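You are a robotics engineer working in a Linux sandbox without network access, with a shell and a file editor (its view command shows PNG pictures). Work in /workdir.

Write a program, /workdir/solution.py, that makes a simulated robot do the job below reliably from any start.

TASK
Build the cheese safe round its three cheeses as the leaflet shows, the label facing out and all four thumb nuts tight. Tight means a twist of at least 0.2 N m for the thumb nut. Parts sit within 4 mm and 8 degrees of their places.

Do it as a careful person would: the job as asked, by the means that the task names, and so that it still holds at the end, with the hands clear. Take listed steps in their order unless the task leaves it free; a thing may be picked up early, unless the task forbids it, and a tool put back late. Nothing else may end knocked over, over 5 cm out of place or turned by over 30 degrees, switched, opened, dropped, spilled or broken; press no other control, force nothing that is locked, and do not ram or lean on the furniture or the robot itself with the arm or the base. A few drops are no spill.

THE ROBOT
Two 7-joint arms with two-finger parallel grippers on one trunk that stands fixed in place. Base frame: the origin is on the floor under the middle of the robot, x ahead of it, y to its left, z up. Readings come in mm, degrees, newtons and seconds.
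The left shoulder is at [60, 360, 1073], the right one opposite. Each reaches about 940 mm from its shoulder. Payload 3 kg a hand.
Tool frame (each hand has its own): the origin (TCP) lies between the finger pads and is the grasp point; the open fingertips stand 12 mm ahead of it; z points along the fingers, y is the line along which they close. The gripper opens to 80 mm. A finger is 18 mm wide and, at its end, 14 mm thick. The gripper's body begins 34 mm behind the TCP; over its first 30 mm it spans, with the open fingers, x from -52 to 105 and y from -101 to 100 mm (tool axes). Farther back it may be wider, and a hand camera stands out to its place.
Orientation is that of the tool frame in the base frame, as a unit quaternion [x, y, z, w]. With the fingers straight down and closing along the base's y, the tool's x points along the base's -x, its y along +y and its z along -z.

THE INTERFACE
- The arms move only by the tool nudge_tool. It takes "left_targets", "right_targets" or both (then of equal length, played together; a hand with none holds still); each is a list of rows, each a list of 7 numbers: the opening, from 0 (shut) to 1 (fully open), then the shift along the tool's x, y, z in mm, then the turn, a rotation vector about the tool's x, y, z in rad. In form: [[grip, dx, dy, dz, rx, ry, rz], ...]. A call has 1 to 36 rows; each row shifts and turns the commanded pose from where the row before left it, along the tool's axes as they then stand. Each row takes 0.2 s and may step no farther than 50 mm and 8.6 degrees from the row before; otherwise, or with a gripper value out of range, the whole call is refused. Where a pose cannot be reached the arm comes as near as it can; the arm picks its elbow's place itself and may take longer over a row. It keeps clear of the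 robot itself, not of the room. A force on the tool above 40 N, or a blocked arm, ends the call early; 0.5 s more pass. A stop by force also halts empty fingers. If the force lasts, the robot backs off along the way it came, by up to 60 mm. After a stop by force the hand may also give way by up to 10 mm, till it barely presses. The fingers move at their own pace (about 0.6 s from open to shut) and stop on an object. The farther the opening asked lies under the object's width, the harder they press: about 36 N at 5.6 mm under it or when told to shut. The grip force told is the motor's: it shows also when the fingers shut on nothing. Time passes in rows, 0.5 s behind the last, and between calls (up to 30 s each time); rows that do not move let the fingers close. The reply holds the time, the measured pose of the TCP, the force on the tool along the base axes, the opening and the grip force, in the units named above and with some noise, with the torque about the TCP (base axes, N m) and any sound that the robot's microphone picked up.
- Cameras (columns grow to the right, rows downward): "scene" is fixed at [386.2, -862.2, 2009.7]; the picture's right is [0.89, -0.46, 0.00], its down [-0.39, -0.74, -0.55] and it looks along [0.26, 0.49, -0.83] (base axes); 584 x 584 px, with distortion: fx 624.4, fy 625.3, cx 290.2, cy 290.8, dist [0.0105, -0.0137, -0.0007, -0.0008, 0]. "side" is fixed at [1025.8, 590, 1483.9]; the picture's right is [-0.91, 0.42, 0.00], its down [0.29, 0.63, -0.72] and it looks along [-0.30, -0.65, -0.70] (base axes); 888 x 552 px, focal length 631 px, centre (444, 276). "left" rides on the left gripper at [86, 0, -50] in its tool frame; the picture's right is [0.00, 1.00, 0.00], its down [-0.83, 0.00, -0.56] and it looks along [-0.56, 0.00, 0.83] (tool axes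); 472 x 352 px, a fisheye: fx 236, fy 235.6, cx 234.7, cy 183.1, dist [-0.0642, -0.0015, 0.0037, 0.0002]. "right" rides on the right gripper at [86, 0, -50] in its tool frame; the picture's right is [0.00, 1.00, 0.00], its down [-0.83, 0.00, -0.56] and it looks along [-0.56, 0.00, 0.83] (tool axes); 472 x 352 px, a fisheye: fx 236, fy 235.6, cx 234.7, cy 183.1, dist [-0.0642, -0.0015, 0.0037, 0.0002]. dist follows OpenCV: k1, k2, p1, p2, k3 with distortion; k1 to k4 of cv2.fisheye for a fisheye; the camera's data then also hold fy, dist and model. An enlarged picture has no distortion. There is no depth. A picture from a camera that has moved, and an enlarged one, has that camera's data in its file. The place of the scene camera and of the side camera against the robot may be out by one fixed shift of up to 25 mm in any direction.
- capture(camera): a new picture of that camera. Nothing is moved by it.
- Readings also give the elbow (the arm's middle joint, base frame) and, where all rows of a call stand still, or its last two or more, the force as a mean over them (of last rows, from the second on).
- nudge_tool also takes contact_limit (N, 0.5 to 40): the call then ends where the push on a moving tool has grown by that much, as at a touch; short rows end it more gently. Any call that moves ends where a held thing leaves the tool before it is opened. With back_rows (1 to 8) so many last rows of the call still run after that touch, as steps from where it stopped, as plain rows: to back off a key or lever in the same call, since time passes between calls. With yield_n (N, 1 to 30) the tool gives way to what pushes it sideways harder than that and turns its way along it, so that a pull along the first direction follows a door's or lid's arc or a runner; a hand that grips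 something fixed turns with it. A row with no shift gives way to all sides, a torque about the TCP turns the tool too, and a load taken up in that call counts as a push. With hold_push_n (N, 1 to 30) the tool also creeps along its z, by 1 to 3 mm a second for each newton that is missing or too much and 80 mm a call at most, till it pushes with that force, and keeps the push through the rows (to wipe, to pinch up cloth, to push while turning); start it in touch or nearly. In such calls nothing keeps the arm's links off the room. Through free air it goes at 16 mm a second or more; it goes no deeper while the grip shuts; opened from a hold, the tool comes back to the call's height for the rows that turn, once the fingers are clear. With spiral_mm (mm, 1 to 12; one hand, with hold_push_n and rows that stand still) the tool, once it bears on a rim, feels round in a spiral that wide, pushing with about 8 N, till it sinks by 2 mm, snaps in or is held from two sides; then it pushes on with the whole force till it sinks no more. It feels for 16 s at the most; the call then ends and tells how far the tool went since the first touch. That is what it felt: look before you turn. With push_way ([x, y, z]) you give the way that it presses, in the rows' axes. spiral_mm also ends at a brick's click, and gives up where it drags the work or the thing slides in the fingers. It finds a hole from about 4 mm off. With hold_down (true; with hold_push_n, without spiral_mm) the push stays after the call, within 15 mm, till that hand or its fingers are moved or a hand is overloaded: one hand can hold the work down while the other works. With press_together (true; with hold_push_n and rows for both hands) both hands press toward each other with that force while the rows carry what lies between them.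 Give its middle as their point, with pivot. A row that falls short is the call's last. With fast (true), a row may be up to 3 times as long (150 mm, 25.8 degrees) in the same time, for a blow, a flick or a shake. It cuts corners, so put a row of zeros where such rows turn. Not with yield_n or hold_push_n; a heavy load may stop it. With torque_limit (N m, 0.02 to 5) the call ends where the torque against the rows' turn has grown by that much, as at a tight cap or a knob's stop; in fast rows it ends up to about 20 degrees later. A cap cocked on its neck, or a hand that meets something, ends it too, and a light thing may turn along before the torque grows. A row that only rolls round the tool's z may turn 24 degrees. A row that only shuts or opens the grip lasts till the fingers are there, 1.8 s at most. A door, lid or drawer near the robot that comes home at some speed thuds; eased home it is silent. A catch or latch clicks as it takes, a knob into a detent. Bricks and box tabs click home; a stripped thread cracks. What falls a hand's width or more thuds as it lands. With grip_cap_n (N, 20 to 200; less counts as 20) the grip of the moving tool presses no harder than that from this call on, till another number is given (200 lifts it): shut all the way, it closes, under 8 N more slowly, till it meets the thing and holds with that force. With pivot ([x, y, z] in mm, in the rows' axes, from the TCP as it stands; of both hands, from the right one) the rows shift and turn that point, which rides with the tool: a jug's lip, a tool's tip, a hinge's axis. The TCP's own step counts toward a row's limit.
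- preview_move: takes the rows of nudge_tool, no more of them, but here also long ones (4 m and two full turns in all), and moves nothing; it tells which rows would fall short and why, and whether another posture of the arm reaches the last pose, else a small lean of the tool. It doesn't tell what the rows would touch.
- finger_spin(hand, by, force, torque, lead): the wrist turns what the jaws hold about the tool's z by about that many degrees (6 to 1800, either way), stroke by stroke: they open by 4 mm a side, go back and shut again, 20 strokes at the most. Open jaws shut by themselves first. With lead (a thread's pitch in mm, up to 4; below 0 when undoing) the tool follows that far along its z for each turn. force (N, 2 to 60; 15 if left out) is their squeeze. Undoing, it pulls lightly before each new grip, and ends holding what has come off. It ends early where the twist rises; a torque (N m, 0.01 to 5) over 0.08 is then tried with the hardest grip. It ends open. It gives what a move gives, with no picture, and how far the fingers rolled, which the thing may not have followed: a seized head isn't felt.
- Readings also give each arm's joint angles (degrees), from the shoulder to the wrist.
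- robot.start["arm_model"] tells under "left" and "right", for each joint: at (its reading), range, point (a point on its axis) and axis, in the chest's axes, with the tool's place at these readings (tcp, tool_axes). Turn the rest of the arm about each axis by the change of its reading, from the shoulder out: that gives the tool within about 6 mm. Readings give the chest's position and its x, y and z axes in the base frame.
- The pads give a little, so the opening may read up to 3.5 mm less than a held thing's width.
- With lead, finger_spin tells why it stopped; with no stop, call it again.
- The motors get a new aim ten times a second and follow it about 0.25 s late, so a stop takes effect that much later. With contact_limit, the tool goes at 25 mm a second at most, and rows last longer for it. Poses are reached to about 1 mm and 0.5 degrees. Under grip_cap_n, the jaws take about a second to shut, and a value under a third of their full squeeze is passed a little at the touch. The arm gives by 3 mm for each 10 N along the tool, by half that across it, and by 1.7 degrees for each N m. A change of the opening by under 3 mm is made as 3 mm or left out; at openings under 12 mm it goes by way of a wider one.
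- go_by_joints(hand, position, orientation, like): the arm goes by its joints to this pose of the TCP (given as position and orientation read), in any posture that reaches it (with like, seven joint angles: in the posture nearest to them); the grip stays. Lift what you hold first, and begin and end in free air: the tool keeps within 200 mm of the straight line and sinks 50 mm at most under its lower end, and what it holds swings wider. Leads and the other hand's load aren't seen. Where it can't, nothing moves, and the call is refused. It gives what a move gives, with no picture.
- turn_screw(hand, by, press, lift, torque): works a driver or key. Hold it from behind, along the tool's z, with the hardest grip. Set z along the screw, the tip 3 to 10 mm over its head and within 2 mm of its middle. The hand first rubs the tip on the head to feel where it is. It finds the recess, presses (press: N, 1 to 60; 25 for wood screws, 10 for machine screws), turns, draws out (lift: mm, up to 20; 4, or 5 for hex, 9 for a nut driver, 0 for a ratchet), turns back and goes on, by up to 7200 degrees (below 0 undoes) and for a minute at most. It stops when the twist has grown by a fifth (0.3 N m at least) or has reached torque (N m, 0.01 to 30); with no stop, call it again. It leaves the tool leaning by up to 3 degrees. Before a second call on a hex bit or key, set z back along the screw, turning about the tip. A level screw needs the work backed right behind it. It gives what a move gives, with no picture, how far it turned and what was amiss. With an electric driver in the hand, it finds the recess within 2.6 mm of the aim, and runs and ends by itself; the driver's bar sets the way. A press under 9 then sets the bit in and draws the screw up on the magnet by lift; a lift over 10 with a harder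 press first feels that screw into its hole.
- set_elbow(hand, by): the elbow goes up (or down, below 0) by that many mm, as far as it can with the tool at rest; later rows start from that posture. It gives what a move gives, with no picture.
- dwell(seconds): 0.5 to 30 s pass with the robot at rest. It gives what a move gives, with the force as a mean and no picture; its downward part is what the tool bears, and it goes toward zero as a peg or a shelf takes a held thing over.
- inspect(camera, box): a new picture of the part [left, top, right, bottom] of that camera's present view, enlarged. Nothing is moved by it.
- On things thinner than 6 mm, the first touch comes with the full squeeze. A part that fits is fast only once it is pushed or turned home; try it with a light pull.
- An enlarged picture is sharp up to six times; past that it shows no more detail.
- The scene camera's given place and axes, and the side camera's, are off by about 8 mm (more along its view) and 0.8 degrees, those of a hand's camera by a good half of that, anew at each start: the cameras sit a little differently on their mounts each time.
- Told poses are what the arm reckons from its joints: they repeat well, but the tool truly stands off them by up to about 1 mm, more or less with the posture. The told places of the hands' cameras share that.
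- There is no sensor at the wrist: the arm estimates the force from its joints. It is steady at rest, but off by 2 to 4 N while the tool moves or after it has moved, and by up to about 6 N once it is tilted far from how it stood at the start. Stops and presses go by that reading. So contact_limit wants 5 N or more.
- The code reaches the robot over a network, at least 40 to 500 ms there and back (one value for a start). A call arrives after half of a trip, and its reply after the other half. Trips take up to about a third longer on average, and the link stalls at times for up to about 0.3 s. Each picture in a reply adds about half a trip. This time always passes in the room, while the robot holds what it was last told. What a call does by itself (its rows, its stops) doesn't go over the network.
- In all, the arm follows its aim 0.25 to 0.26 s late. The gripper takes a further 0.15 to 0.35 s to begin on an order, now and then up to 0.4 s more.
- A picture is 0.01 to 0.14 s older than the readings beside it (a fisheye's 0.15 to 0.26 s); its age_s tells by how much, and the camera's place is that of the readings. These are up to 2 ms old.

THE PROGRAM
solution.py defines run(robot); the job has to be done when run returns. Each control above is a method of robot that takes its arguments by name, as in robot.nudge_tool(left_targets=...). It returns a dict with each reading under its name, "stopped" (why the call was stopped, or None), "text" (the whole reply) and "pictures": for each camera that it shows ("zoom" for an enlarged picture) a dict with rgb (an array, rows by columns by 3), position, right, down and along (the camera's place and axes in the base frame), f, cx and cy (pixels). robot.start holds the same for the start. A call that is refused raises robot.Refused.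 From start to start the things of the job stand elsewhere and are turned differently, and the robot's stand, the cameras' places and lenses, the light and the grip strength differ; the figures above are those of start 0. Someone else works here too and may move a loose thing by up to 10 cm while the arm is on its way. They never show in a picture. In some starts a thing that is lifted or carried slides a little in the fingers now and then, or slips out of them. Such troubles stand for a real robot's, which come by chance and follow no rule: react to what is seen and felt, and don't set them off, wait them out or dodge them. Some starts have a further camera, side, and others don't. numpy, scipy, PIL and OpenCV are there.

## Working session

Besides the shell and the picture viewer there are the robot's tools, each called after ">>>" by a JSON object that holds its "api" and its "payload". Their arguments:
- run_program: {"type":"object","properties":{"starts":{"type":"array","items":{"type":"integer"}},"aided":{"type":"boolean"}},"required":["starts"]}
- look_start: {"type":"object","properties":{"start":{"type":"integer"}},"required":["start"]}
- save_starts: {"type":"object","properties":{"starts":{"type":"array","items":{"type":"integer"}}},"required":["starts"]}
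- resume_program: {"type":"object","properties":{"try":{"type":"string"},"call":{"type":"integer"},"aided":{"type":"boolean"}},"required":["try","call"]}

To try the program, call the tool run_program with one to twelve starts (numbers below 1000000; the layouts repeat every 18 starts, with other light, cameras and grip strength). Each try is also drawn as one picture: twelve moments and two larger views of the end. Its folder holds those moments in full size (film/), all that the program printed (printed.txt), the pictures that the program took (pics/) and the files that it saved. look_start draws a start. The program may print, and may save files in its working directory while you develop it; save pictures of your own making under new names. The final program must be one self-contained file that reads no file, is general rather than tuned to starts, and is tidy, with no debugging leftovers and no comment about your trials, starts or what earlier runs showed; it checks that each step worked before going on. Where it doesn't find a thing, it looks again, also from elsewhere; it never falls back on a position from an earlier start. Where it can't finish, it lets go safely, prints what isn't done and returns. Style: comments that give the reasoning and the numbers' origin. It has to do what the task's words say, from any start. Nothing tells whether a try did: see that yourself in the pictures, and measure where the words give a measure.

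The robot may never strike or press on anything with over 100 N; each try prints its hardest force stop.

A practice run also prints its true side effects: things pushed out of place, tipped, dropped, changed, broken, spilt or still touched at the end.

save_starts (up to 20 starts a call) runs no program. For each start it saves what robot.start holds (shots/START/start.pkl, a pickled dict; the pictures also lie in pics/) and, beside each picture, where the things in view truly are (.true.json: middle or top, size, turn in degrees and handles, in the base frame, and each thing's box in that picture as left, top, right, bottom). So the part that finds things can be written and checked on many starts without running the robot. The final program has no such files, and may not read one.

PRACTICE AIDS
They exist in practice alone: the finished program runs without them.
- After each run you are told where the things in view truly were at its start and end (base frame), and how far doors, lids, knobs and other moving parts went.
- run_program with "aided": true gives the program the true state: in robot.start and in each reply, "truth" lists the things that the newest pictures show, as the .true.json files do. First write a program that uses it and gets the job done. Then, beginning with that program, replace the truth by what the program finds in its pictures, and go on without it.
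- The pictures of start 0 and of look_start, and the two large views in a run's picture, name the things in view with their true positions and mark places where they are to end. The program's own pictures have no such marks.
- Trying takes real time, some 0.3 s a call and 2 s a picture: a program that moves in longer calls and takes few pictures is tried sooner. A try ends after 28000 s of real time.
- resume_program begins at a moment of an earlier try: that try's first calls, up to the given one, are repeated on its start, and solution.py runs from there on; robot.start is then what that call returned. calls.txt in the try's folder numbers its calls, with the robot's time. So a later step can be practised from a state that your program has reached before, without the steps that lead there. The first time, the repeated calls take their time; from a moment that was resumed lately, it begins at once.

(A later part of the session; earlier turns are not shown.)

>>> {"api": "run_program", "payload": {"starts": [95,96,97,98,99,100,101,102,103,104,105,106]}}

```text
start 95: the program ran to its end; ended at 1489 s after 669 calls; force stops 0; side effects: none; picture: runs/025_start95/film.png
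truly, at the start (base frame, mm): cheese safe base middle [812.0, -137.0, 823.0], turned -98.0 degrees; grooved post middle [653.0, 123.0, 805.0], turned -115.0 degrees; grooved post middle [687.0, 187.0, 805.0], turned 81.0 degrees; grooved post middle [738.0, 275.0, 805.0], turned 11.0 degrees; grooved post middle [741.0, 352.0, 805.0], turned -152.0 degrees; slatted rack middle [648.0, -477.0, 754.0], turned -103.0 degrees; goat cheese middle [631.0, -170.0, 763.0], turned -95.0 degrees; ashed cheese middle [624.0, -245.0, 772.0], turned -95.0 degrees; washed cheese middle [638.0, -95.0, 766.0], turned -95.0 degrees; long gauze panel middle [850.0, 229.0, 810.0], turned 25.0 degrees; short gauze panel middle [872.0, 182.0, 810.0], turned 25.0 degrees; short gauze panel middle [894.0, 135.0, 810.0], turned 25.0 degrees; labelled gauze panel middle [918.0, 82.0, 810.0], turned 25.0 degrees; cheese safe roof middle [845.0, -411.0, 757.0], turned -85.0 degrees; thumb nut middle [622.0, -15.0, 749.0], turned -64.0 degrees; thumb nut middle [735.0, 132.0, 749.0], turned -107.0 degrees
truly, at the end (base frame, mm): cheese safe base middle [678.0, -435.0, 823.0], turned -95.0 degrees; grooved post middle [739.0, -535.0, 819.0], turned 85.0 degrees; grooved post middle [755.0, -346.0, 819.0], turned 175.0 degrees; grooved post middle [599.0, -523.0, 819.0], turned -5.0 degrees; grooved post middle [615.0, -335.0, 819.0], turned -95.0 degrees; slatted rack middle [676.0, -436.0, 768.0], turned -95.0 degrees; goat cheese middle [682.0, -383.0, 780.0], turned -95.0 degrees; ashed cheese middle [679.0, -433.0, 789.0], turned -95.0 degrees; washed cheese middle [673.0, -488.0, 783.0], turned -95.0 degrees; long gauze panel middle [747.0, -441.0, 822.0], turned -95.0 degrees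; short gauze panel middle [669.0, -529.0, 822.0], turned 175.0 degrees; short gauze panel middle [684.0, -341.0, 822.0], turned 176.0 degrees; labelled gauze panel middle [601.0, -428.0, 822.0], turned -95.0 degrees; cheese safe roof middle [678.0, -435.0, 901.0], turned -95.0 degrees; thumb nut middle [740.0, -536.0, 903.0], turned 25.0 degrees; thumb nut middle [616.0, -335.0, 903.0], turned -63.0 degrees
0 look round 25; 1 clear the roof out of the way 34; 2 bring the base within reach 0; 3 rack 29; 4 slide the base to the work place 19; 5 goat cheese 25; 6 ashed cheese 28; 7 washed cheese 31; 8 post 1 48; 9 post 2 69; 10 post 3 74; 11 post 4 67; 12 long panel 86; 13 short panel 80; 14 short panel 76; 15 labelled panel 71; 16 roof 36; 17 nut 1 129; 18 nut 2 203; 19 nut 3 172; 20 nut 4 178; DONE 1489

start 96: the program ran to its end; ended at 1238 s after 667 calls; force stops 0; side effects: none; picture: runs/025_start96/film.png
truly, at the start (base frame, mm): cheese safe base middle [824.0, -131.0, 823.0], turned -87.0 degrees; grooved post middle [712.0, 135.0, 805.0], turned -74.0 degrees; grooved post middle [691.0, 53.0, 805.0], turned 99.0 degrees; grooved post middle [635.0, 211.0, 805.0], turned -34.0 degrees; grooved post middle [701.0, 199.0, 805.0], turned 171.0 degrees; slatted rack middle [628.0, -454.0, 754.0], turned -93.0 degrees; goat cheese middle [616.0, -191.0, 763.0], turned -85.0 degrees; ashed cheese middle [623.0, -266.0, 772.0], turned -85.0 degrees; washed cheese middle [610.0, -117.0, 766.0], turned -85.0 degrees; long gauze panel middle [817.0, 318.0, 810.0], turned 17.0 degrees; short gauze panel middle [832.0, 269.0, 810.0], turned 17.0 degrees; short gauze panel middle [847.0, 219.0, 810.0], turned 17.0 degrees; labelled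 gauze panel middle [864.0, 164.0, 810.0], turned 17.0 degrees; cheese safe roof middle [813.0, -411.0, 757.0], turned -92.0 degrees; thumb nut middle [610.0, -42.0, 749.0], turned -96.0 degrees; thumb nut middle [604.0, 111.0, 749.0], turned -70.0 degrees
truly, at the end (base frame, mm): cheese safe base middle [676.0, -451.0, 823.0], turned -93.0 degrees; grooved post middle [751.0, -360.0, 819.0], turned 175.0 degrees; grooved post middle [741.0, -549.0, 819.0], turned 87.0 degrees; grooved post middle [611.0, -352.0, 819.0], turned -93.0 degrees; grooved post middle [601.0, -542.0, 819.0], turned -3.0 degrees; slatted rack middle [675.0, -452.0, 768.0], turned -93.0 degrees; goat cheese middle [679.0, -401.0, 780.0], turned -93.0 degrees; ashed cheese middle [677.0, -452.0, 789.0], turned -93.0 degrees; washed cheese middle [674.0, -505.0, 783.0], turned -93.0 degrees; long gauze panel middle [746.0, -454.0, 822.0], turned -93.0 degrees; short gauze panel middle [672.0, -545.0, 822.0], turned 177.0 degrees; short gauze panel middle [681.0, -355.0, 822.0], turned 177.0 degrees; labelled gauze panel middle [600.0, -447.0, 822.0], turned -93.0 degrees; cheese safe roof middle [676.0, -450.0, 901.0], turned -92.0 degrees; thumb nut middle [741.0, -549.0, 903.0], turned -25.0 degrees; thumb nut middle [601.0, -542.0, 903.0], turned -4.0 degrees
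0 look round 17; 1 clear the roof out of the way 27; 2 bring the base within reach 0; 3 rack 21; 4 slide the base to the work place 15; 5 goat cheese 20; 6 ashed cheese 26; 7 washed cheese 25; 8 post 1 33; 9 post 2 55; 10 post 3 61; 11 post 4 57; 12 long panel 61; 13 short panel 65; 14 short panel 59; 15 labelled panel 57; 16 roof 29; 17 nut 1 130; 18 nut 2 168; 19 nut 3 110; 20 nut 4 195; DONE 1238

start 97: the program ran to its end; ended at 1181 s after 602 calls; force stops 0; side effects: none; picture: runs/025_start97/film.png
truly, at the start (base frame, mm): cheese safe base middle [831.0, -126.0, 823.0], turned -101.0 degrees; grooved post middle [713.0, 174.0, 805.0], turned -86.0 degrees; grooved post middle [649.0, 151.0, 805.0], turned 59.0 degrees; grooved post middle [591.0, 162.0, 805.0], turned 6.0 degrees; grooved post middle [643.0, 203.0, 805.0], turned -177.0 degrees; slatted rack middle [643.0, -426.0, 754.0], turned -103.0 degrees; goat cheese middle [638.0, -188.0, 763.0], turned -96.0 degrees; ashed cheese middle [630.0, -262.0, 772.0], turned -96.0 degrees; washed cheese middle [645.0, -113.0, 766.0], turned -96.0 degrees; long gauze panel middle [804.0, 275.0, 810.0], turned 0.0 degrees; short gauze panel middle [804.0, 223.0, 810.0], turned 0.0 degrees; short gauze panel middle [804.0, 171.0, 810.0], turned 0.0 degrees; labelled gauze panel middle [804.0, 114.0, 810.0], turned 0.0 degrees; cheese safe roof middle [837.0, -430.0, 757.0], turned -89.0 degrees; thumb nut middle [585.0, -22.0, 749.0], turned -75.0 degrees; thumb nut middle [595.0, 83.0, 749.0], turned -104.0 degrees
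truly, at the end (base frame, mm): cheese safe base middle [674.0, -447.0, 823.0], turned -92.0 degrees; grooved post middle [600.0, -539.0, 819.0], turned -2.0 degrees; grooved post middle [741.0, -545.0, 819.0], turned 88.0 degrees; grooved post middle [748.0, -355.0, 819.0], turned 179.0 degrees; grooved post middle [608.0, -349.0, 819.0], turned -94.0 degrees; slatted rack middle [673.0, -448.0, 768.0], turned -92.0 degrees; goat cheese middle [677.0, -395.0, 780.0], turned -92.0 degrees; ashed cheese middle [675.0, -446.0, 789.0], turned -92.0 degrees; washed cheese middle [673.0, -500.0, 783.0], turned -92.0 degrees; long gauze panel middle [745.0, -451.0, 822.0], turned -92.0 degrees; short gauze panel middle [671.0, -541.0, 822.0], turned 178.0 degrees; short gauze panel middle [678.0, -352.0, 822.0], turned 178.0 degrees; labelled gauze panel middle [598.0, -444.0, 822.0], turned -92.0 degrees; cheese safe roof middle [674.0, -448.0, 901.0], turned -92.0 degrees; thumb nut middle [741.0, -544.0, 903.0], turned 25.0 degrees; thumb nut middle [607.0, -349.0, 903.0], turned -20.0 degrees
0 look round 18; 1 clear the roof out of the way 27; 2 bring the base within reach 0; 3 rack 23; 4 slide the base to the work place 16; 5 goat cheese 20; 6 ashed cheese 20; 7 washed cheese 22; 8 post 1 40; 9 post 2 41; 10 post 3 68; 11 post 4 59; 12 long panel 66; 13 short panel 67; 14 short panel 66; 15 labelled panel 59; 16 roof 31; 17 nut 1 122; 18 nut 2 139; 19 nut 3 124; 20 nut 4 146; DONE 1181

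start 98: the program ran to its end; ended at 1376 s after 720 calls; force stops 1, the hardest at 40 N; side effects: none; picture: runs/025_start98/film.png
truly, at the start (base frame, mm): cheese safe base middle [827.0, -99.0, 823.0], turned -71.0 degrees; grooved post middle [651.0, 107.0, 805.0], turned -83.0 degrees; grooved post middle [633.0, 183.0, 805.0], turned 66.0 degrees; grooved post middle [627.0, 242.0, 805.0], turned 12.0 degrees; grooved post middle [674.0, 325.0, 805.0], turned 151.0 degrees; slatted rack middle [655.0, -430.0, 754.0], turned -90.0 degrees; goat cheese middle [637.0, -212.0, 763.0], turned -86.0 degrees; ashed cheese middle [642.0, -287.0, 772.0], turned -86.0 degrees; washed cheese middle [632.0, -137.0, 766.0], turned -86.0 degrees; long gauze panel middle [855.0, 282.0, 810.0], turned -24.0 degrees; short gauze panel middle [834.0, 234.0, 810.0], turned -24.0 degrees; short gauze panel middle [812.0, 187.0, 810.0], turned -24.0 degrees; labelled gauze panel middle [789.0, 134.0, 810.0], turned -24.0 degrees; cheese safe roof middle [819.0, -386.0, 757.0], turned -86.0 degrees; thumb nut middle [593.0, -20.0, 749.0], turned -83.0 degrees; thumb nut middle [597.0, 92.0, 749.0], turned -93.0 degrees
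truly, at the end (base frame, mm): cheese safe base middle [668.0, -460.0, 823.0], turned -91.0 degrees; grooved post middle [736.0, -557.0, 819.0], turned 89.0 degrees; grooved post middle [599.0, -363.0, 819.0], turned -91.0 degrees; grooved post middle [739.0, -366.0, 819.0], turned 178.0 degrees; grooved post middle [595.0, -554.0, 819.0], turned -1.0 degrees; slatted rack middle [667.0, -461.0, 768.0], turned -91.0 degrees; goat cheese middle [668.0, -409.0, 780.0], turned -92.0 degrees; ashed cheese middle [668.0, -459.0, 789.0], turned -91.0 degrees; washed cheese middle [667.0, -513.0, 783.0], turned -91.0 degrees; long gauze panel middle [738.0, -461.0, 822.0], turned -91.0 degrees; short gauze panel middle [669.0, -364.0, 822.0], turned 179.0 degrees; short gauze panel middle [666.0, -555.0, 822.0], turned 179.0 degrees; labelled gauze panel middle [592.0, -459.0, 822.0], turned -91.0 degrees; cheese safe roof middle [667.0, -461.0, 901.0], turned -92.0 degrees; thumb nut middle [739.0, -366.0, 903.0], turned 12.0 degrees; thumb nut middle [599.0, -364.0, 903.0], turned 44.0 degrees
0 look round 18; 1 clear the roof out of the way 28; 2 bring the base within reach 17; 3 rack 30; 4 slide the base to the work place 16; 5 goat cheese 22; 6 ashed cheese 19; 7 washed cheese 22; 8 post 1 39; Starting the step again: stopped in row 36 (right hand): the held thing left the tool; the commanded pose is now the measured one.
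9 post 2 113; 10 post 3 62; 11 post 4 208; 12 long panel 65; 13 short panel 65; 14 short panel 60; 15 labelled panel 57; 16 roof 32; 17 nut 1 110; 18 nut 2 115; 19 nut 3 118; Starting the step again: stopped in row 22 (right hand): the held thing left the tool; the commanded pose is now the measured one.
20 nut 4 151; DONE 1376

start 99: the program ran to its end; ended at 1741 s after 764 calls; force stops 0; side effects: none; picture: runs/025_start99/film.png
truly, at the start (base frame, mm): cheese safe base middle [810.0, -119.0, 823.0], turned -98.0 degrees; grooved post middle [618.0, 139.0, 805.0], turned -91.0 degrees; grooved post middle [673.0, 153.0, 805.0], turned 86.0 degrees; grooved post middle [727.0, 292.0, 805.0], turned 28.0 degrees; grooved post middle [641.0, 232.0, 805.0], turned 156.0 degrees; slatted rack middle [643.0, -438.0, 754.0], turned -88.0 degrees; goat cheese middle [640.0, -212.0, 763.0], turned -91.0 degrees; ashed cheese middle [639.0, -287.0, 772.0], turned -91.0 degrees; washed cheese middle [642.0, -137.0, 766.0], turned -91.0 degrees; long gauze panel middle [822.0, 243.0, 810.0], turned 6.0 degrees; short gauze panel middle [828.0, 192.0, 810.0], turned 6.0 degrees; short gauze panel middle [833.0, 140.0, 810.0], turned 6.0 degrees; labelled gauze panel middle [839.0, 83.0, 810.0], turned 6.0 degrees; cheese safe roof middle [827.0, -438.0, 757.0], turned -91.0 degrees; thumb nut middle [626.0, -8.0, 749.0], turned -108.0 degrees; thumb nut middle [613.0, 90.0, 749.0], turned -89.0 degrees
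truly, at the end (base frame, mm): cheese safe base middle [674.0, -458.0, 823.0], turned -91.0 degrees; grooved post middle [741.0, -555.0, 819.0], turned 88.0 degrees; grooved post middle [745.0, -365.0, 819.0], turned 179.0 degrees; grooved post middle [605.0, -363.0, 819.0], turned -91.0 degrees; grooved post middle [602.0, -553.0, 819.0], turned -1.0 degrees; slatted rack middle [673.0, -459.0, 768.0], turned -91.0 degrees; goat cheese middle [675.0, -407.0, 780.0], turned -92.0 degrees; ashed cheese middle [675.0, -458.0, 789.0], turned -91.0 degrees; washed cheese middle [675.0, -512.0, 783.0], turned -91.0 degrees; long gauze panel middle [743.0, -461.0, 822.0], turned -91.0 degrees; short gauze panel middle [672.0, -554.0, 822.0], turned 179.0 degrees; short gauze panel middle [675.0, -364.0, 822.0], turned 179.0 degrees; labelled gauze panel middle [598.0, -458.0, 822.0], turned -91.0 degrees; cheese safe roof middle [674.0, -459.0, 901.0], turned -91.0 degrees; thumb nut middle [746.0, -365.0, 903.0], turned 16.0 degrees; thumb nut middle [606.0, -362.0, 903.0], turned 60.0 degrees
0 look round 23; 1 clear the roof out of the way 32; 2 bring the base within reach 0; Starting the step again: stopped in row 28 (right hand): the held thing left the tool; the commanded pose is now the measured one.
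3 rack 206; 4 slide the base to the work place 24; 5 goat cheese 23; 6 ashed cheese 25; 7 washed cheese 26; 8 post 1 42; 9 post 2 66; 10 post 3 73; 11 post 4 68; 12 long panel 73; 13 short panel 76; 14 short panel 73; 15 labelled panel 70; 16 roof 35; 17 nut 1 151; Starting the step again: stopped in row 15 (right hand): the held thing left the tool; the commanded pose is now the measured one.
Starting the step again: the nut isn't between the fingers.
18 nut 2 231; Starting the step again: the nut isn't between the fingers.
Starting the step again: the nut isn't between the fingers.
19 nut 3 224; Starting the step again: stopped in row 17 (right hand): the held thing left the tool; the commanded pose is now the measured one.
20 nut 4 190; DONE 1740

start 100: the program ran to its end; ended at 1523 s after 732 calls; force stops 0; side effects: none; picture: runs/025_start100/film.png
truly, at the start (base frame, mm): cheese safe base middle [840.0, -112.0, 823.0], turned -103.0 degrees; grooved post middle [600.0, 92.0, 805.0], turned -84.0 degrees; grooved post middle [658.0, 126.0, 805.0], turned 111.0 degrees; grooved post middle [629.0, 209.0, 805.0], turned -32.0 degrees; grooved post middle [581.0, 312.0, 805.0], turned 175.0 degrees; slatted rack middle [630.0, -471.0, 754.0], turned -102.0 degrees; goat cheese middle [650.0, -181.0, 763.0], turned -87.0 degrees; ashed cheese middle [654.0, -256.0, 772.0], turned -87.0 degrees; washed cheese middle [646.0, -106.0, 766.0], turned -87.0 degrees; long gauze panel middle [809.0, 296.0, 810.0], turned -1.0 degrees; short gauze panel middle [808.0, 244.0, 810.0], turned -1.0 degrees; short gauze panel middle [808.0, 192.0, 810.0], turned -1.0 degrees; labelled gauze panel middle [807.0, 134.0, 810.0], turned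 -1.0 degrees; cheese safe roof middle [825.0, -435.0, 757.0], turned -98.0 degrees; thumb nut middle [735.0, 80.0, 749.0], turned -73.0 degrees; thumb nut middle [593.0, 14.0, 749.0], turned -59.0 degrees
truly, at the end (base frame, mm): cheese safe base middle [673.0, -441.0, 823.0], turned -90.0 degrees; grooved post middle [743.0, -537.0, 819.0], turned 90.0 degrees; grooved post middle [742.0, -347.0, 819.0], turned -180.0 degrees; grooved post middle [603.0, -537.0, 819.0], turned 0.0 degrees; grooved post middle [602.0, -346.0, 819.0], turned -90.0 degrees; slatted rack middle [672.0, -442.0, 768.0], turned -90.0 degrees; goat cheese middle [673.0, -389.0, 780.0], turned -92.0 degrees; ashed cheese middle [675.0, -439.0, 789.0], turned -90.0 degrees; washed cheese middle [674.0, -493.0, 783.0], turned -90.0 degrees; long gauze panel middle [742.0, -442.0, 822.0], turned -90.0 degrees; short gauze panel middle [674.0, -536.0, 822.0], turned -180.0 degrees; short gauze panel middle [672.0, -347.0, 822.0], turned 180.0 degrees; labelled gauze panel middle [597.0, -441.0, 822.0], turned -90.0 degrees; cheese safe roof middle [674.0, -441.0, 901.0], turned -90.0 degrees; thumb nut middle [603.0, -346.0, 903.0], turned 74.0 degrees; thumb nut middle [743.0, -346.0, 903.0], turned 44.0 degrees
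0 look round 22; 1 clear the roof out of the way 29; 2 bring the base within reach 0; 3 rack 28; 4 slide the base to the work place 18; 5 goat cheese 25; 6 ashed cheese 25; 7 washed cheese 24; 8 post 1 39; 9 post 2 40; 10 post 3 61; Starting the step again: stopped in row 21 (right hand): the held thing left the tool; the commanded pose is now the measured one.
11 post 4 178; 12 long panel 71; 13 short panel 75; 14 short panel 70; 15 labelled panel 62; 16 roof 32; 17 nut 1 188; 18 nut 2 120; 19 nut 3 259; 20 nut 4 148; DONE 1523

start 101: the program ran to its end; ended at 1175 s after 595 calls; force stops 0; side effects: none; picture: runs/025_start101/film.png
truly, at the start (base frame, mm): cheese safe base middle [844.0, -112.0, 823.0], turned -99.0 degrees; grooved post middle [623.0, 128.0, 805.0], turned -59.0 degrees; grooved post middle [616.0, 184.0, 805.0], turned 120.0 degrees; grooved post middle [668.0, 234.0, 805.0], turned 31.0 degrees; grooved post middle [700.0, 347.0, 805.0], turned -164.0 degrees; slatted rack middle [649.0, -458.0, 754.0], turned -89.0 degrees; goat cheese middle [621.0, -176.0, 763.0], turned -95.0 degrees; ashed cheese middle [615.0, -251.0, 772.0], turned -95.0 degrees; washed cheese middle [627.0, -102.0, 766.0], turned -95.0 degrees; long gauze panel middle [871.0, 248.0, 810.0], turned -37.0 degrees; short gauze panel middle [840.0, 207.0, 810.0], turned -37.0 degrees; short gauze panel middle [809.0, 165.0, 810.0], turned -37.0 degrees; labelled gauze panel middle [774.0, 120.0, 810.0], turned -37.0 degrees; cheese safe roof middle [843.0, -446.0, 757.0], turned -96.0 degrees; thumb nut middle [588.0, -7.0, 749.0], turned -91.0 degrees; thumb nut middle [620.0, 47.0, 749.0], turned -69.0 degrees
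truly, at the end (base frame, mm): cheese safe base middle [681.0, -441.0, 823.0], turned -96.0 degrees; grooved post middle [741.0, -544.0, 819.0], turned 84.0 degrees; grooved post middle [761.0, -354.0, 819.0], turned 175.0 degrees; grooved post middle [600.0, -528.0, 819.0], turned -6.0 degrees; grooved post middle [621.0, -339.0, 819.0], turned -96.0 degrees; slatted rack middle [679.0, -442.0, 768.0], turned -96.0 degrees; goat cheese middle [687.0, -390.0, 780.0], turned -97.0 degrees; ashed cheese middle [681.0, -442.0, 789.0], turned -99.0 degrees; washed cheese middle [675.0, -494.0, 783.0], turned -96.0 degrees; long gauze panel middle [751.0, -449.0, 822.0], turned -96.0 degrees; short gauze panel middle [692.0, -346.0, 822.0], turned 174.0 degrees; short gauze panel middle [672.0, -536.0, 822.0], turned 173.0 degrees; labelled gauze panel middle [605.0, -433.0, 822.0], turned -96.0 degrees; cheese safe roof middle [681.0, -441.0, 901.0], turned -96.0 degrees; thumb nut middle [760.0, -354.0, 903.0], turned 9.0 degrees; thumb nut middle [601.0, -528.0, 903.0], turned 77.0 degrees
0 look round 21; 1 clear the roof out of the way 28; 2 bring the base within reach 0; 3 rack 23; 4 slide the base to the work place 16; 5 goat cheese 21; 6 ashed cheese 25; 7 washed cheese 24; 8 post 1 44; 9 post 2 40; 10 post 3 61; 11 post 4 61; 12 long panel 70; 13 short panel 71; 14 short panel 66; 15 labelled panel 59; 16 roof 31; 17 nut 1 117; 18 nut 2 146; 19 nut 3 123; 20 nut 4 121; DONE 1175

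start 102: the program ran to its end; ended at 1334 s after 620 calls; force stops 0; side effects: none; picture: runs/025_start102/film.png
truly, at the start (base frame, mm): cheese safe base middle [827.0, -116.0, 823.0], turned -80.0 degrees; grooved post middle [692.0, 130.0, 805.0], turned -106.0 degrees; grooved post middle [645.0, 185.0, 805.0], turned 78.0 degrees; grooved post middle [603.0, 247.0, 805.0], turned -17.0 degrees; grooved post middle [668.0, 281.0, 805.0], turned 180.0 degrees; slatted rack middle [638.0, -461.0, 754.0], turned -96.0 degrees; goat cheese middle [618.0, -194.0, 763.0], turned -92.0 degrees; ashed cheese middle [616.0, -269.0, 772.0], turned -92.0 degrees; washed cheese middle [621.0, -119.0, 766.0], turned -92.0 degrees; long gauze panel middle [785.0, 218.0, 810.0], turned 2.0 degrees; short gauze panel middle [787.0, 167.0, 810.0], turned 2.0 degrees; short gauze panel middle [789.0, 115.0, 810.0], turned 2.0 degrees; labelled gauze panel middle [791.0, 57.0, 810.0], turned 2.0 degrees; cheese safe roof middle [859.0, -415.0, 757.0], turned -97.0 degrees; thumb nut middle [615.0, -9.0, 749.0], turned -99.0 degrees; thumb nut middle [621.0, 130.0, 749.0], turned -96.0 degrees
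truly, at the end (base frame, mm): cheese safe base middle [673.0, -448.0, 823.0], turned -90.0 degrees; grooved post middle [741.0, -545.0, 819.0], turned 89.0 degrees; grooved post middle [743.0, -354.0, 819.0], turned 177.0 degrees; grooved post middle [601.0, -543.0, 819.0], turned 0.0 degrees; grooved post middle [603.0, -353.0, 819.0], turned -90.0 degrees; slatted rack middle [672.0, -449.0, 768.0], turned -90.0 degrees; goat cheese middle [673.0, -398.0, 780.0], turned -91.0 degrees; washed cheese middle [672.0, -502.0, 783.0], turned -91.0 degrees; long gauze panel middle [742.0, -450.0, 822.0], turned -91.0 degrees; short gauze panel middle [671.0, -544.0, 822.0], turned 179.0 degrees; short gauze panel middle [673.0, -353.0, 822.0], turned 180.0 degrees; labelled gauze panel middle [596.0, -448.0, 822.0], turned -90.0 degrees; cheese safe roof middle [673.0, -449.0, 901.0], turned -90.0 degrees; thumb nut middle [742.0, -544.0, 903.0], turned 25.0 degrees; thumb nut middle [603.0, -353.0, 903.0], turned -18.0 degrees; thumb nut middle [743.0, -354.0, 903.0], turned 5.0 degrees
0 look round 23; 1 clear the roof out of the way 30; 2 bring the base within reach 17; 3 rack 29; 4 slide the base to the work place 18; 5 goat cheese 23; 6 ashed cheese 22; 7 washed cheese 26; 8 post 1 78; 9 post 2 64; 10 post 3 66; 11 post 4 70; 12 long panel 81; 13 short panel 72; 14 short panel 74; 15 labelled panel 66; 16 roof 34; 17 nut 1 125; 18 nut 2 138; 19 nut 3 135; 20 nut 4 134; DONE 1334

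start 103: the program ran to its end; ended at 1344 s after 691 calls; force stops 0; side effects: none; picture: runs/025_start103/film.png
truly, at the start (base frame, mm): cheese safe base middle [836.0, -78.0, 823.0], turned -96.0 degrees; grooved post middle [632.0, 123.0, 805.0], turned -81.0 degrees; grooved post middle [622.0, 169.0, 805.0], turned 104.0 degrees; grooved post middle [625.0, 239.0, 805.0], turned -4.0 degrees; grooved post middle [672.0, 317.0, 805.0], turned 176.0 degrees; slatted rack middle [659.0, -440.0, 754.0], turned -97.0 degrees; goat cheese middle [623.0, -211.0, 763.0], turned -92.0 degrees; ashed cheese middle [621.0, -286.0, 772.0], turned -92.0 degrees; washed cheese middle [625.0, -136.0, 766.0], turned -92.0 degrees; long gauze panel middle [793.0, 323.0, 810.0], turned 8.0 degrees; short gauze panel middle [800.0, 272.0, 810.0], turned 8.0 degrees; short gauze panel middle [807.0, 220.0, 810.0], turned 8.0 degrees; labelled gauze panel middle [814.0, 163.0, 810.0], turned 8.0 degrees; cheese safe roof middle [876.0, -413.0, 757.0], turned -90.0 degrees; thumb nut middle [598.0, -14.0, 749.0], turned -105.0 degrees; thumb nut middle [610.0, 56.0, 749.0], turned -120.0 degrees
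truly, at the end (base frame, mm): cheese safe base middle [671.0, -465.0, 823.0], turned -93.0 degrees; grooved post middle [736.0, -563.0, 819.0], turned 87.0 degrees; grooved post middle [746.0, -373.0, 819.0], turned 179.0 degrees; grooved post middle [597.0, -557.0, 819.0], turned -2.0 degrees; grooved post middle [605.0, -367.0, 819.0], turned -93.0 degrees; slatted rack middle [670.0, -466.0, 768.0], turned -93.0 degrees; goat cheese middle [673.0, -413.0, 780.0], turned -93.0 degrees; ashed cheese middle [671.0, -465.0, 789.0], turned -93.0 degrees; washed cheese middle [668.0, -518.0, 783.0], turned -89.0 degrees; long gauze panel middle [741.0, -468.0, 822.0], turned -93.0 degrees; short gauze panel middle [667.0, -559.0, 822.0], turned 177.0 degrees; short gauze panel middle [674.0, -370.0, 822.0], turned 178.0 degrees; labelled gauze panel middle [595.0, -461.0, 822.0], turned -92.0 degrees; cheese safe roof middle [671.0, -465.0, 901.0], turned -93.0 degrees; thumb nut middle [736.0, -563.0, 903.0], turned 22.0 degrees; thumb nut middle [596.0, -556.0, 903.0], turned -40.0 degrees
0 look round 18; 1 clear the roof out of the way 30; 2 bring the base within reach 16; 3 rack 25; 4 slide the base to the work place 17; 5 goat cheese 21; 6 ashed cheese 26; 7 washed cheese 27; 8 post 1 39; 9 post 2 41; 10 post 3 58; Starting the step again: stopped in row 21 (left hand): the held thing left the tool; the commanded pose is now the measured one.
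11 post 4 131; 12 long panel 65; Starting the step again: stopped in row 8 (left hand): the held thing left the tool; the commanded pose is now the measured one.
13 short panel 122; Starting the step again: stopped in row 10 (left hand): the held thing left the tool; the commanded pose is now the measured one.
14 short panel 116; 15 labelled panel 62; 16 roof 29; 17 nut 1 117; 18 nut 2 110; 19 nut 3 130; 20 nut 4 138; DONE 1344

start 104: the program ran to its end; ended at 1512 s after 666 calls; force stops 0; side effects: none; picture: runs/025_start104/film.png
truly, at the start (base frame, mm): cheese safe base middle [820.0, -143.0, 823.0], turned -92.0 degrees; grooved post middle [666.0, 130.0, 805.0], turned -95.0 degrees; grooved post middle [664.0, 189.0, 805.0], turned 103.0 degrees; grooved post middle [612.0, 206.0, 805.0], turned -11.0 degrees; grooved post middle [661.0, 259.0, 805.0], turned -165.0 degrees; slatted rack middle [640.0, -443.0, 754.0], turned -98.0 degrees; goat cheese middle [642.0, -210.0, 763.0], turned -91.0 degrees; ashed cheese middle [641.0, -285.0, 772.0], turned -91.0 degrees; washed cheese middle [643.0, -135.0, 766.0], turned -91.0 degrees; long gauze panel middle [768.0, 189.0, 810.0], turned 35.0 degrees; short gauze panel middle [799.0, 147.0, 810.0], turned 35.0 degrees; short gauze panel middle [829.0, 104.0, 810.0], turned 35.0 degrees; labelled gauze panel middle [862.0, 57.0, 810.0], turned 35.0 degrees; cheese safe roof middle [819.0, -413.0, 757.0], turned -86.0 degrees; thumb nut middle [589.0, -9.0, 749.0], turned -83.0 degrees; thumb nut middle [596.0, 105.0, 749.0], turned -124.0 degrees
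truly, at the end (base frame, mm): cheese safe base middle [672.0, -461.0, 823.0], turned -96.0 degrees; grooved post middle [732.0, -563.0, 819.0], turned 84.0 degrees; grooved post middle [593.0, -549.0, 819.0], turned -6.0 degrees; grooved post middle [751.0, -374.0, 819.0], turned 175.0 degrees; grooved post middle [612.0, -359.0, 819.0], turned -93.0 degrees; slatted rack middle [671.0, -462.0, 768.0], turned -96.0 degrees; goat cheese middle [678.0, -411.0, 780.0], turned -95.0 degrees; ashed cheese middle [674.0, -461.0, 789.0], turned -96.0 degrees; washed cheese middle [668.0, -514.0, 783.0], turned -96.0 degrees; long gauze panel middle [741.0, -469.0, 822.0], turned -96.0 degrees; short gauze panel middle [663.0, -556.0, 822.0], turned 174.0 degrees; short gauze panel middle [681.0, -367.0, 822.0], turned 174.0 degrees; labelled gauze panel middle [597.0, -455.0, 822.0], turned -96.0 degrees; cheese safe roof middle [673.0, -461.0, 901.0], turned -96.0 degrees; thumb nut middle [732.0, -562.0, 903.0], turned 20.0 degrees; thumb nut middle [612.0, -359.0, 903.0], turned -45.0 degrees
0 look round 25; 1 clear the roof out of the way 32; 2 bring the base within reach 0; 3 rack 28; 4 slide the base to the work place 19; 5 goat cheese 25; 6 ashed cheese 26; 7 washed cheese 27; 8 post 1 43; 9 post 2 49; 10 post 3 65; 11 post 4 62; 12 long panel 78; 13 short panel 76; 14 short panel 73; 15 labelled panel 72; 16 roof 36; Starting the step again: stopped in row 5 (right hand): the held thing left the tool; the commanded pose is now the measured one.
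Starting the step again: the nut isn't between the fingers.
17 nut 1 239; 18 nut 2 142; 19 nut 3 171; Starting the step again: the nut isn't between the fingers.
20 nut 4 216; DONE 1512

start 105: the program ran to its end; ended at 1143 s after 592 calls; force stops 0; side effects: none; picture: runs/025_start105/film.png
truly, at the start (base frame, mm): cheese safe base middle [837.0, -112.0, 823.0], turned -75.0 degrees; grooved post middle [676.0, 63.0, 805.0], turned -108.0 degrees; grooved post middle [622.0, 140.0, 805.0], turned 91.0 degrees; grooved post middle [597.0, 214.0, 805.0], turned -22.0 degrees; grooved post middle [596.0, 272.0, 805.0], turned -176.0 degrees; slatted rack middle [642.0, -468.0, 754.0], turned -75.0 degrees; goat cheese middle [626.0, -170.0, 763.0], turned -91.0 degrees; ashed cheese middle [625.0, -245.0, 772.0], turned -91.0 degrees; washed cheese middle [627.0, -95.0, 766.0], turned -91.0 degrees; long gauze panel middle [858.0, 298.0, 810.0], turned -23.0 degrees; short gauze panel middle [838.0, 250.0, 810.0], turned -23.0 degrees; short gauze panel middle [818.0, 202.0, 810.0], turned -23.0 degrees; labelled gauze panel middle [795.0, 149.0, 810.0], turned -23.0 degrees; cheese safe roof middle [854.0, -431.0, 757.0], turned -86.0 degrees; thumb nut middle [627.0, -3.0, 749.0], turned -82.0 degrees; thumb nut middle [728.0, 61.0, 749.0], turned -65.0 degrees
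truly, at the end (base frame, mm): cheese safe base middle [678.0, -420.0, 823.0], turned -91.0 degrees; grooved post middle [745.0, -517.0, 819.0], turned 89.0 degrees; grooved post middle [750.0, -326.0, 819.0], turned 180.0 degrees; grooved post middle [605.0, -514.0, 819.0], turned -1.0 degrees; grooved post middle [609.0, -323.0, 819.0], turned -91.0 degrees; slatted rack middle [676.0, -420.0, 768.0], turned -91.0 degrees; goat cheese middle [679.0, -368.0, 780.0], turned -91.0 degrees; ashed cheese middle [679.0, -419.0, 789.0], turned -91.0 degrees; washed cheese middle [678.0, -473.0, 783.0], turned -91.0 degrees; long gauze panel middle [748.0, -420.0, 822.0], turned -91.0 degrees; short gauze panel middle [679.0, -324.0, 822.0], turned 179.0 degrees; short gauze panel middle [676.0, -516.0, 822.0], turned 179.0 degrees; labelled gauze panel middle [601.0, -419.0, 822.0], turned -91.0 degrees; cheese safe roof middle [677.0, -419.0, 901.0], turned -91.0 degrees; thumb nut middle [749.0, -326.0, 903.0], turned 15.0 degrees; thumb nut middle [606.0, -514.0, 903.0], turned 15.0 degrees
0 look round 17; 1 clear the roof out of the way 28; 2 bring the base within reach 15; 3 rack 24; 4 slide the base to the work place 16; 5 goat cheese 20; 6 ashed cheese 21; 7 washed cheese 22; 8 post 1 39; 9 post 2 38; 10 post 3 40; Starting the step again: stopped in row 2 (left hand): the held thing left the tool; the commanded pose is now the measured one.
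11 post 4 103; 12 long panel 67; 13 short panel 68; 14 short panel 63; 15 labelled panel 57; 16 roof 29; 17 nut 1 117; 18 nut 2 120; 19 nut 3 113; 20 nut 4 118; DONE 1143

start 106: the program ran to its end; ended at 1231 s after 600 calls; force stops 0; side effects: none; picture: runs/025_start106/film.png
truly, at the start (base frame, mm): cheese safe base middle [804.0, -59.0, 823.0], turned -94.0 degrees; grooved post middle [667.0, 111.0, 805.0], turned -108.0 degrees; grooved post middle [589.0, 186.0, 805.0], turned 92.0 degrees; grooved post middle [631.0, 231.0, 805.0], turned 9.0 degrees; grooved post middle [728.0, 277.0, 805.0], turned 179.0 degrees; slatted rack middle [695.0, -462.0, 754.0], turned -89.0 degrees; goat cheese middle [625.0, -179.0, 763.0], turned -87.0 degrees; ashed cheese middle [628.0, -254.0, 772.0], turned -87.0 degrees; washed cheese middle [621.0, -104.0, 766.0], turned -87.0 degrees; long gauze panel middle [889.0, 317.0, 810.0], turned -23.0 degrees; short gauze panel middle [869.0, 269.0, 810.0], turned -23.0 degrees; short gauze panel middle [848.0, 221.0, 810.0], turned -23.0 degrees; labelled gauze panel middle [826.0, 168.0, 810.0], turned -23.0 degrees; cheese safe roof middle [859.0, -368.0, 757.0], turned -95.0 degrees; thumb nut middle [609.0, -15.0, 749.0], turned -71.0 degrees; thumb nut middle [614.0, 90.0, 749.0], turned -61.0 degrees
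truly, at the end (base frame, mm): cheese safe base middle [677.0, -437.0, 823.0], turned -91.0 degrees; grooved post middle [745.0, -534.0, 819.0], turned 89.0 degrees; grooved post middle [748.0, -343.0, 819.0], turned 179.0 degrees; grooved post middle [605.0, -530.0, 819.0], turned -1.0 degrees; grooved post middle [608.0, -340.0, 819.0], turned -91.0 degrees; slatted rack middle [676.0, -438.0, 768.0], turned -91.0 degrees; goat cheese middle [678.0, -385.0, 780.0], turned -91.0 degrees; ashed cheese middle [678.0, -436.0, 789.0], turned -91.0 degrees; washed cheese middle [676.0, -490.0, 783.0], turned -91.0 degrees; long gauze panel middle [746.0, -439.0, 822.0], turned -91.0 degrees; short gauze panel middle [678.0, -341.0, 822.0], turned 179.0 degrees; short gauze panel middle [674.0, -532.0, 822.0], turned 178.0 degrees; labelled gauze panel middle [601.0, -434.0, 822.0], turned -91.0 degrees; cheese safe roof middle [677.0, -437.0, 901.0], turned -91.0 degrees; thumb nut middle [746.0, -533.0, 903.0], turned 47.0 degrees; thumb nut middle [609.0, -341.0, 903.0], turned 27.0 degrees
0 look round 20; Starting the step again: the roof isn't where it was.
1 clear the roof out of the way 61; 2 bring the base within reach 0; 3 rack 25; 4 slide the base to the work place 18; 5 goat cheese 22; 6 ashed cheese 21; 7 washed cheese 24; 8 post 1 44; 9 post 2 44; 10 post 3 61; 11 post 4 61; 12 long panel 71; 13 short panel 69; 14 short panel 68; 15 labelled panel 61; 16 roof 37; 17 nut 1 128; 18 nut 2 127; 19 nut 3 122; 20 nut 4 138; DONE 1231
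```

```bash
cd /workdir; ls runs/025_start95 runs/025_start95/film | head -40; cat dev/lg; for s in $(seq 95 106); do echo -n "$s: "; grep -E "label " runs/025_start$s/log.txt | sed -E 's/.*label/label/' | tr '\n' ';'; grep -c "A nut has come" runs/025_start$s/printed.txt; done
```

```text
runs/025_start95:
calls.txt
ck00.pkl
ck01.pkl
ck02.pkl
ck03.pkl
ck04.pkl
ck05.pkl
ck06.pkl
ck07.pkl
ck08.pkl
ck09.pkl
ck10.pkl
ck11.pkl
ck12.pkl
ck13.pkl
ck14.pkl
ck15.pkl
ck16.pkl
ck17.pkl
ck18.pkl
ck19.pkl
ck20.pkl
ck21.pkl
film
film.png
log.txt
ov
pics
printed.txt
record.pkl
solution.py

runs/025_start95/film:
00_0s.png
01_44s.png
02_101s.png
03_148s.png
04_243s.png
05_340s.png
#!/bin/bash
# lg RUN from to [width]
awk "/===== $2 /{p=1} /===== $3 /{p=0} p" /workdir/runs/$1/log.txt | grep '^\[' | sed 's/{.contact_limit.: \([0-9]*\).0}/CL\1/; s/stopped nudge_tool.*as was asked.*/STOP/; s/ M\[[^]]*\]//g; s/  */ /g' | cut -c1-${4:-150}
95: label -1.0 seen side -1.0 ratio 2.44;label -1.0 seen side -1.0 ratio 2.32;0
96: label -1.0 seen side -1.0 ratio 2.37;label -1.0 seen side -1.0 ratio 2.27;0
97: label -1.0 seen side -1.0 ratio 2.31;label -1.0 seen side -1.0 ratio 2.35;0
98: label 1.0 seen side 1.0 ratio 2.51;label 1.0 seen side 1.0 ratio 2.32;0
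99: label -1.0 seen side -1.0 ratio 2.32;label -1.0 seen side -1.0 ratio 2.18;0
100: label -1.0 seen side -1.0 ratio 2.49;label -1.0 seen side -1.0 ratio 2.28;0
101: label 1.0 seen side 1.0 ratio 2.50;label 1.0 seen side 1.0 ratio 2.22;0
102: label -1.0 seen side -1.0 ratio 2.43;label -1.0 seen side -1.0 ratio 2.22;0
103: label -1.0 seen side -1.0 ratio 2.35;label -1.0 seen side -1.0 ratio 2.16;0
104: label -1.0 seen side -1.0 ratio 2.32;label -1.0 seen side -1.0 ratio 2.20;0
105: label 1.0 seen side 1.0 ratio 2.41;label 1.0 seen side 1.0 ratio 2.30;0
106: label 1.0 seen side 1.0 ratio 2.40;label 1.0 seen side 1.0 ratio 2.34;0
```

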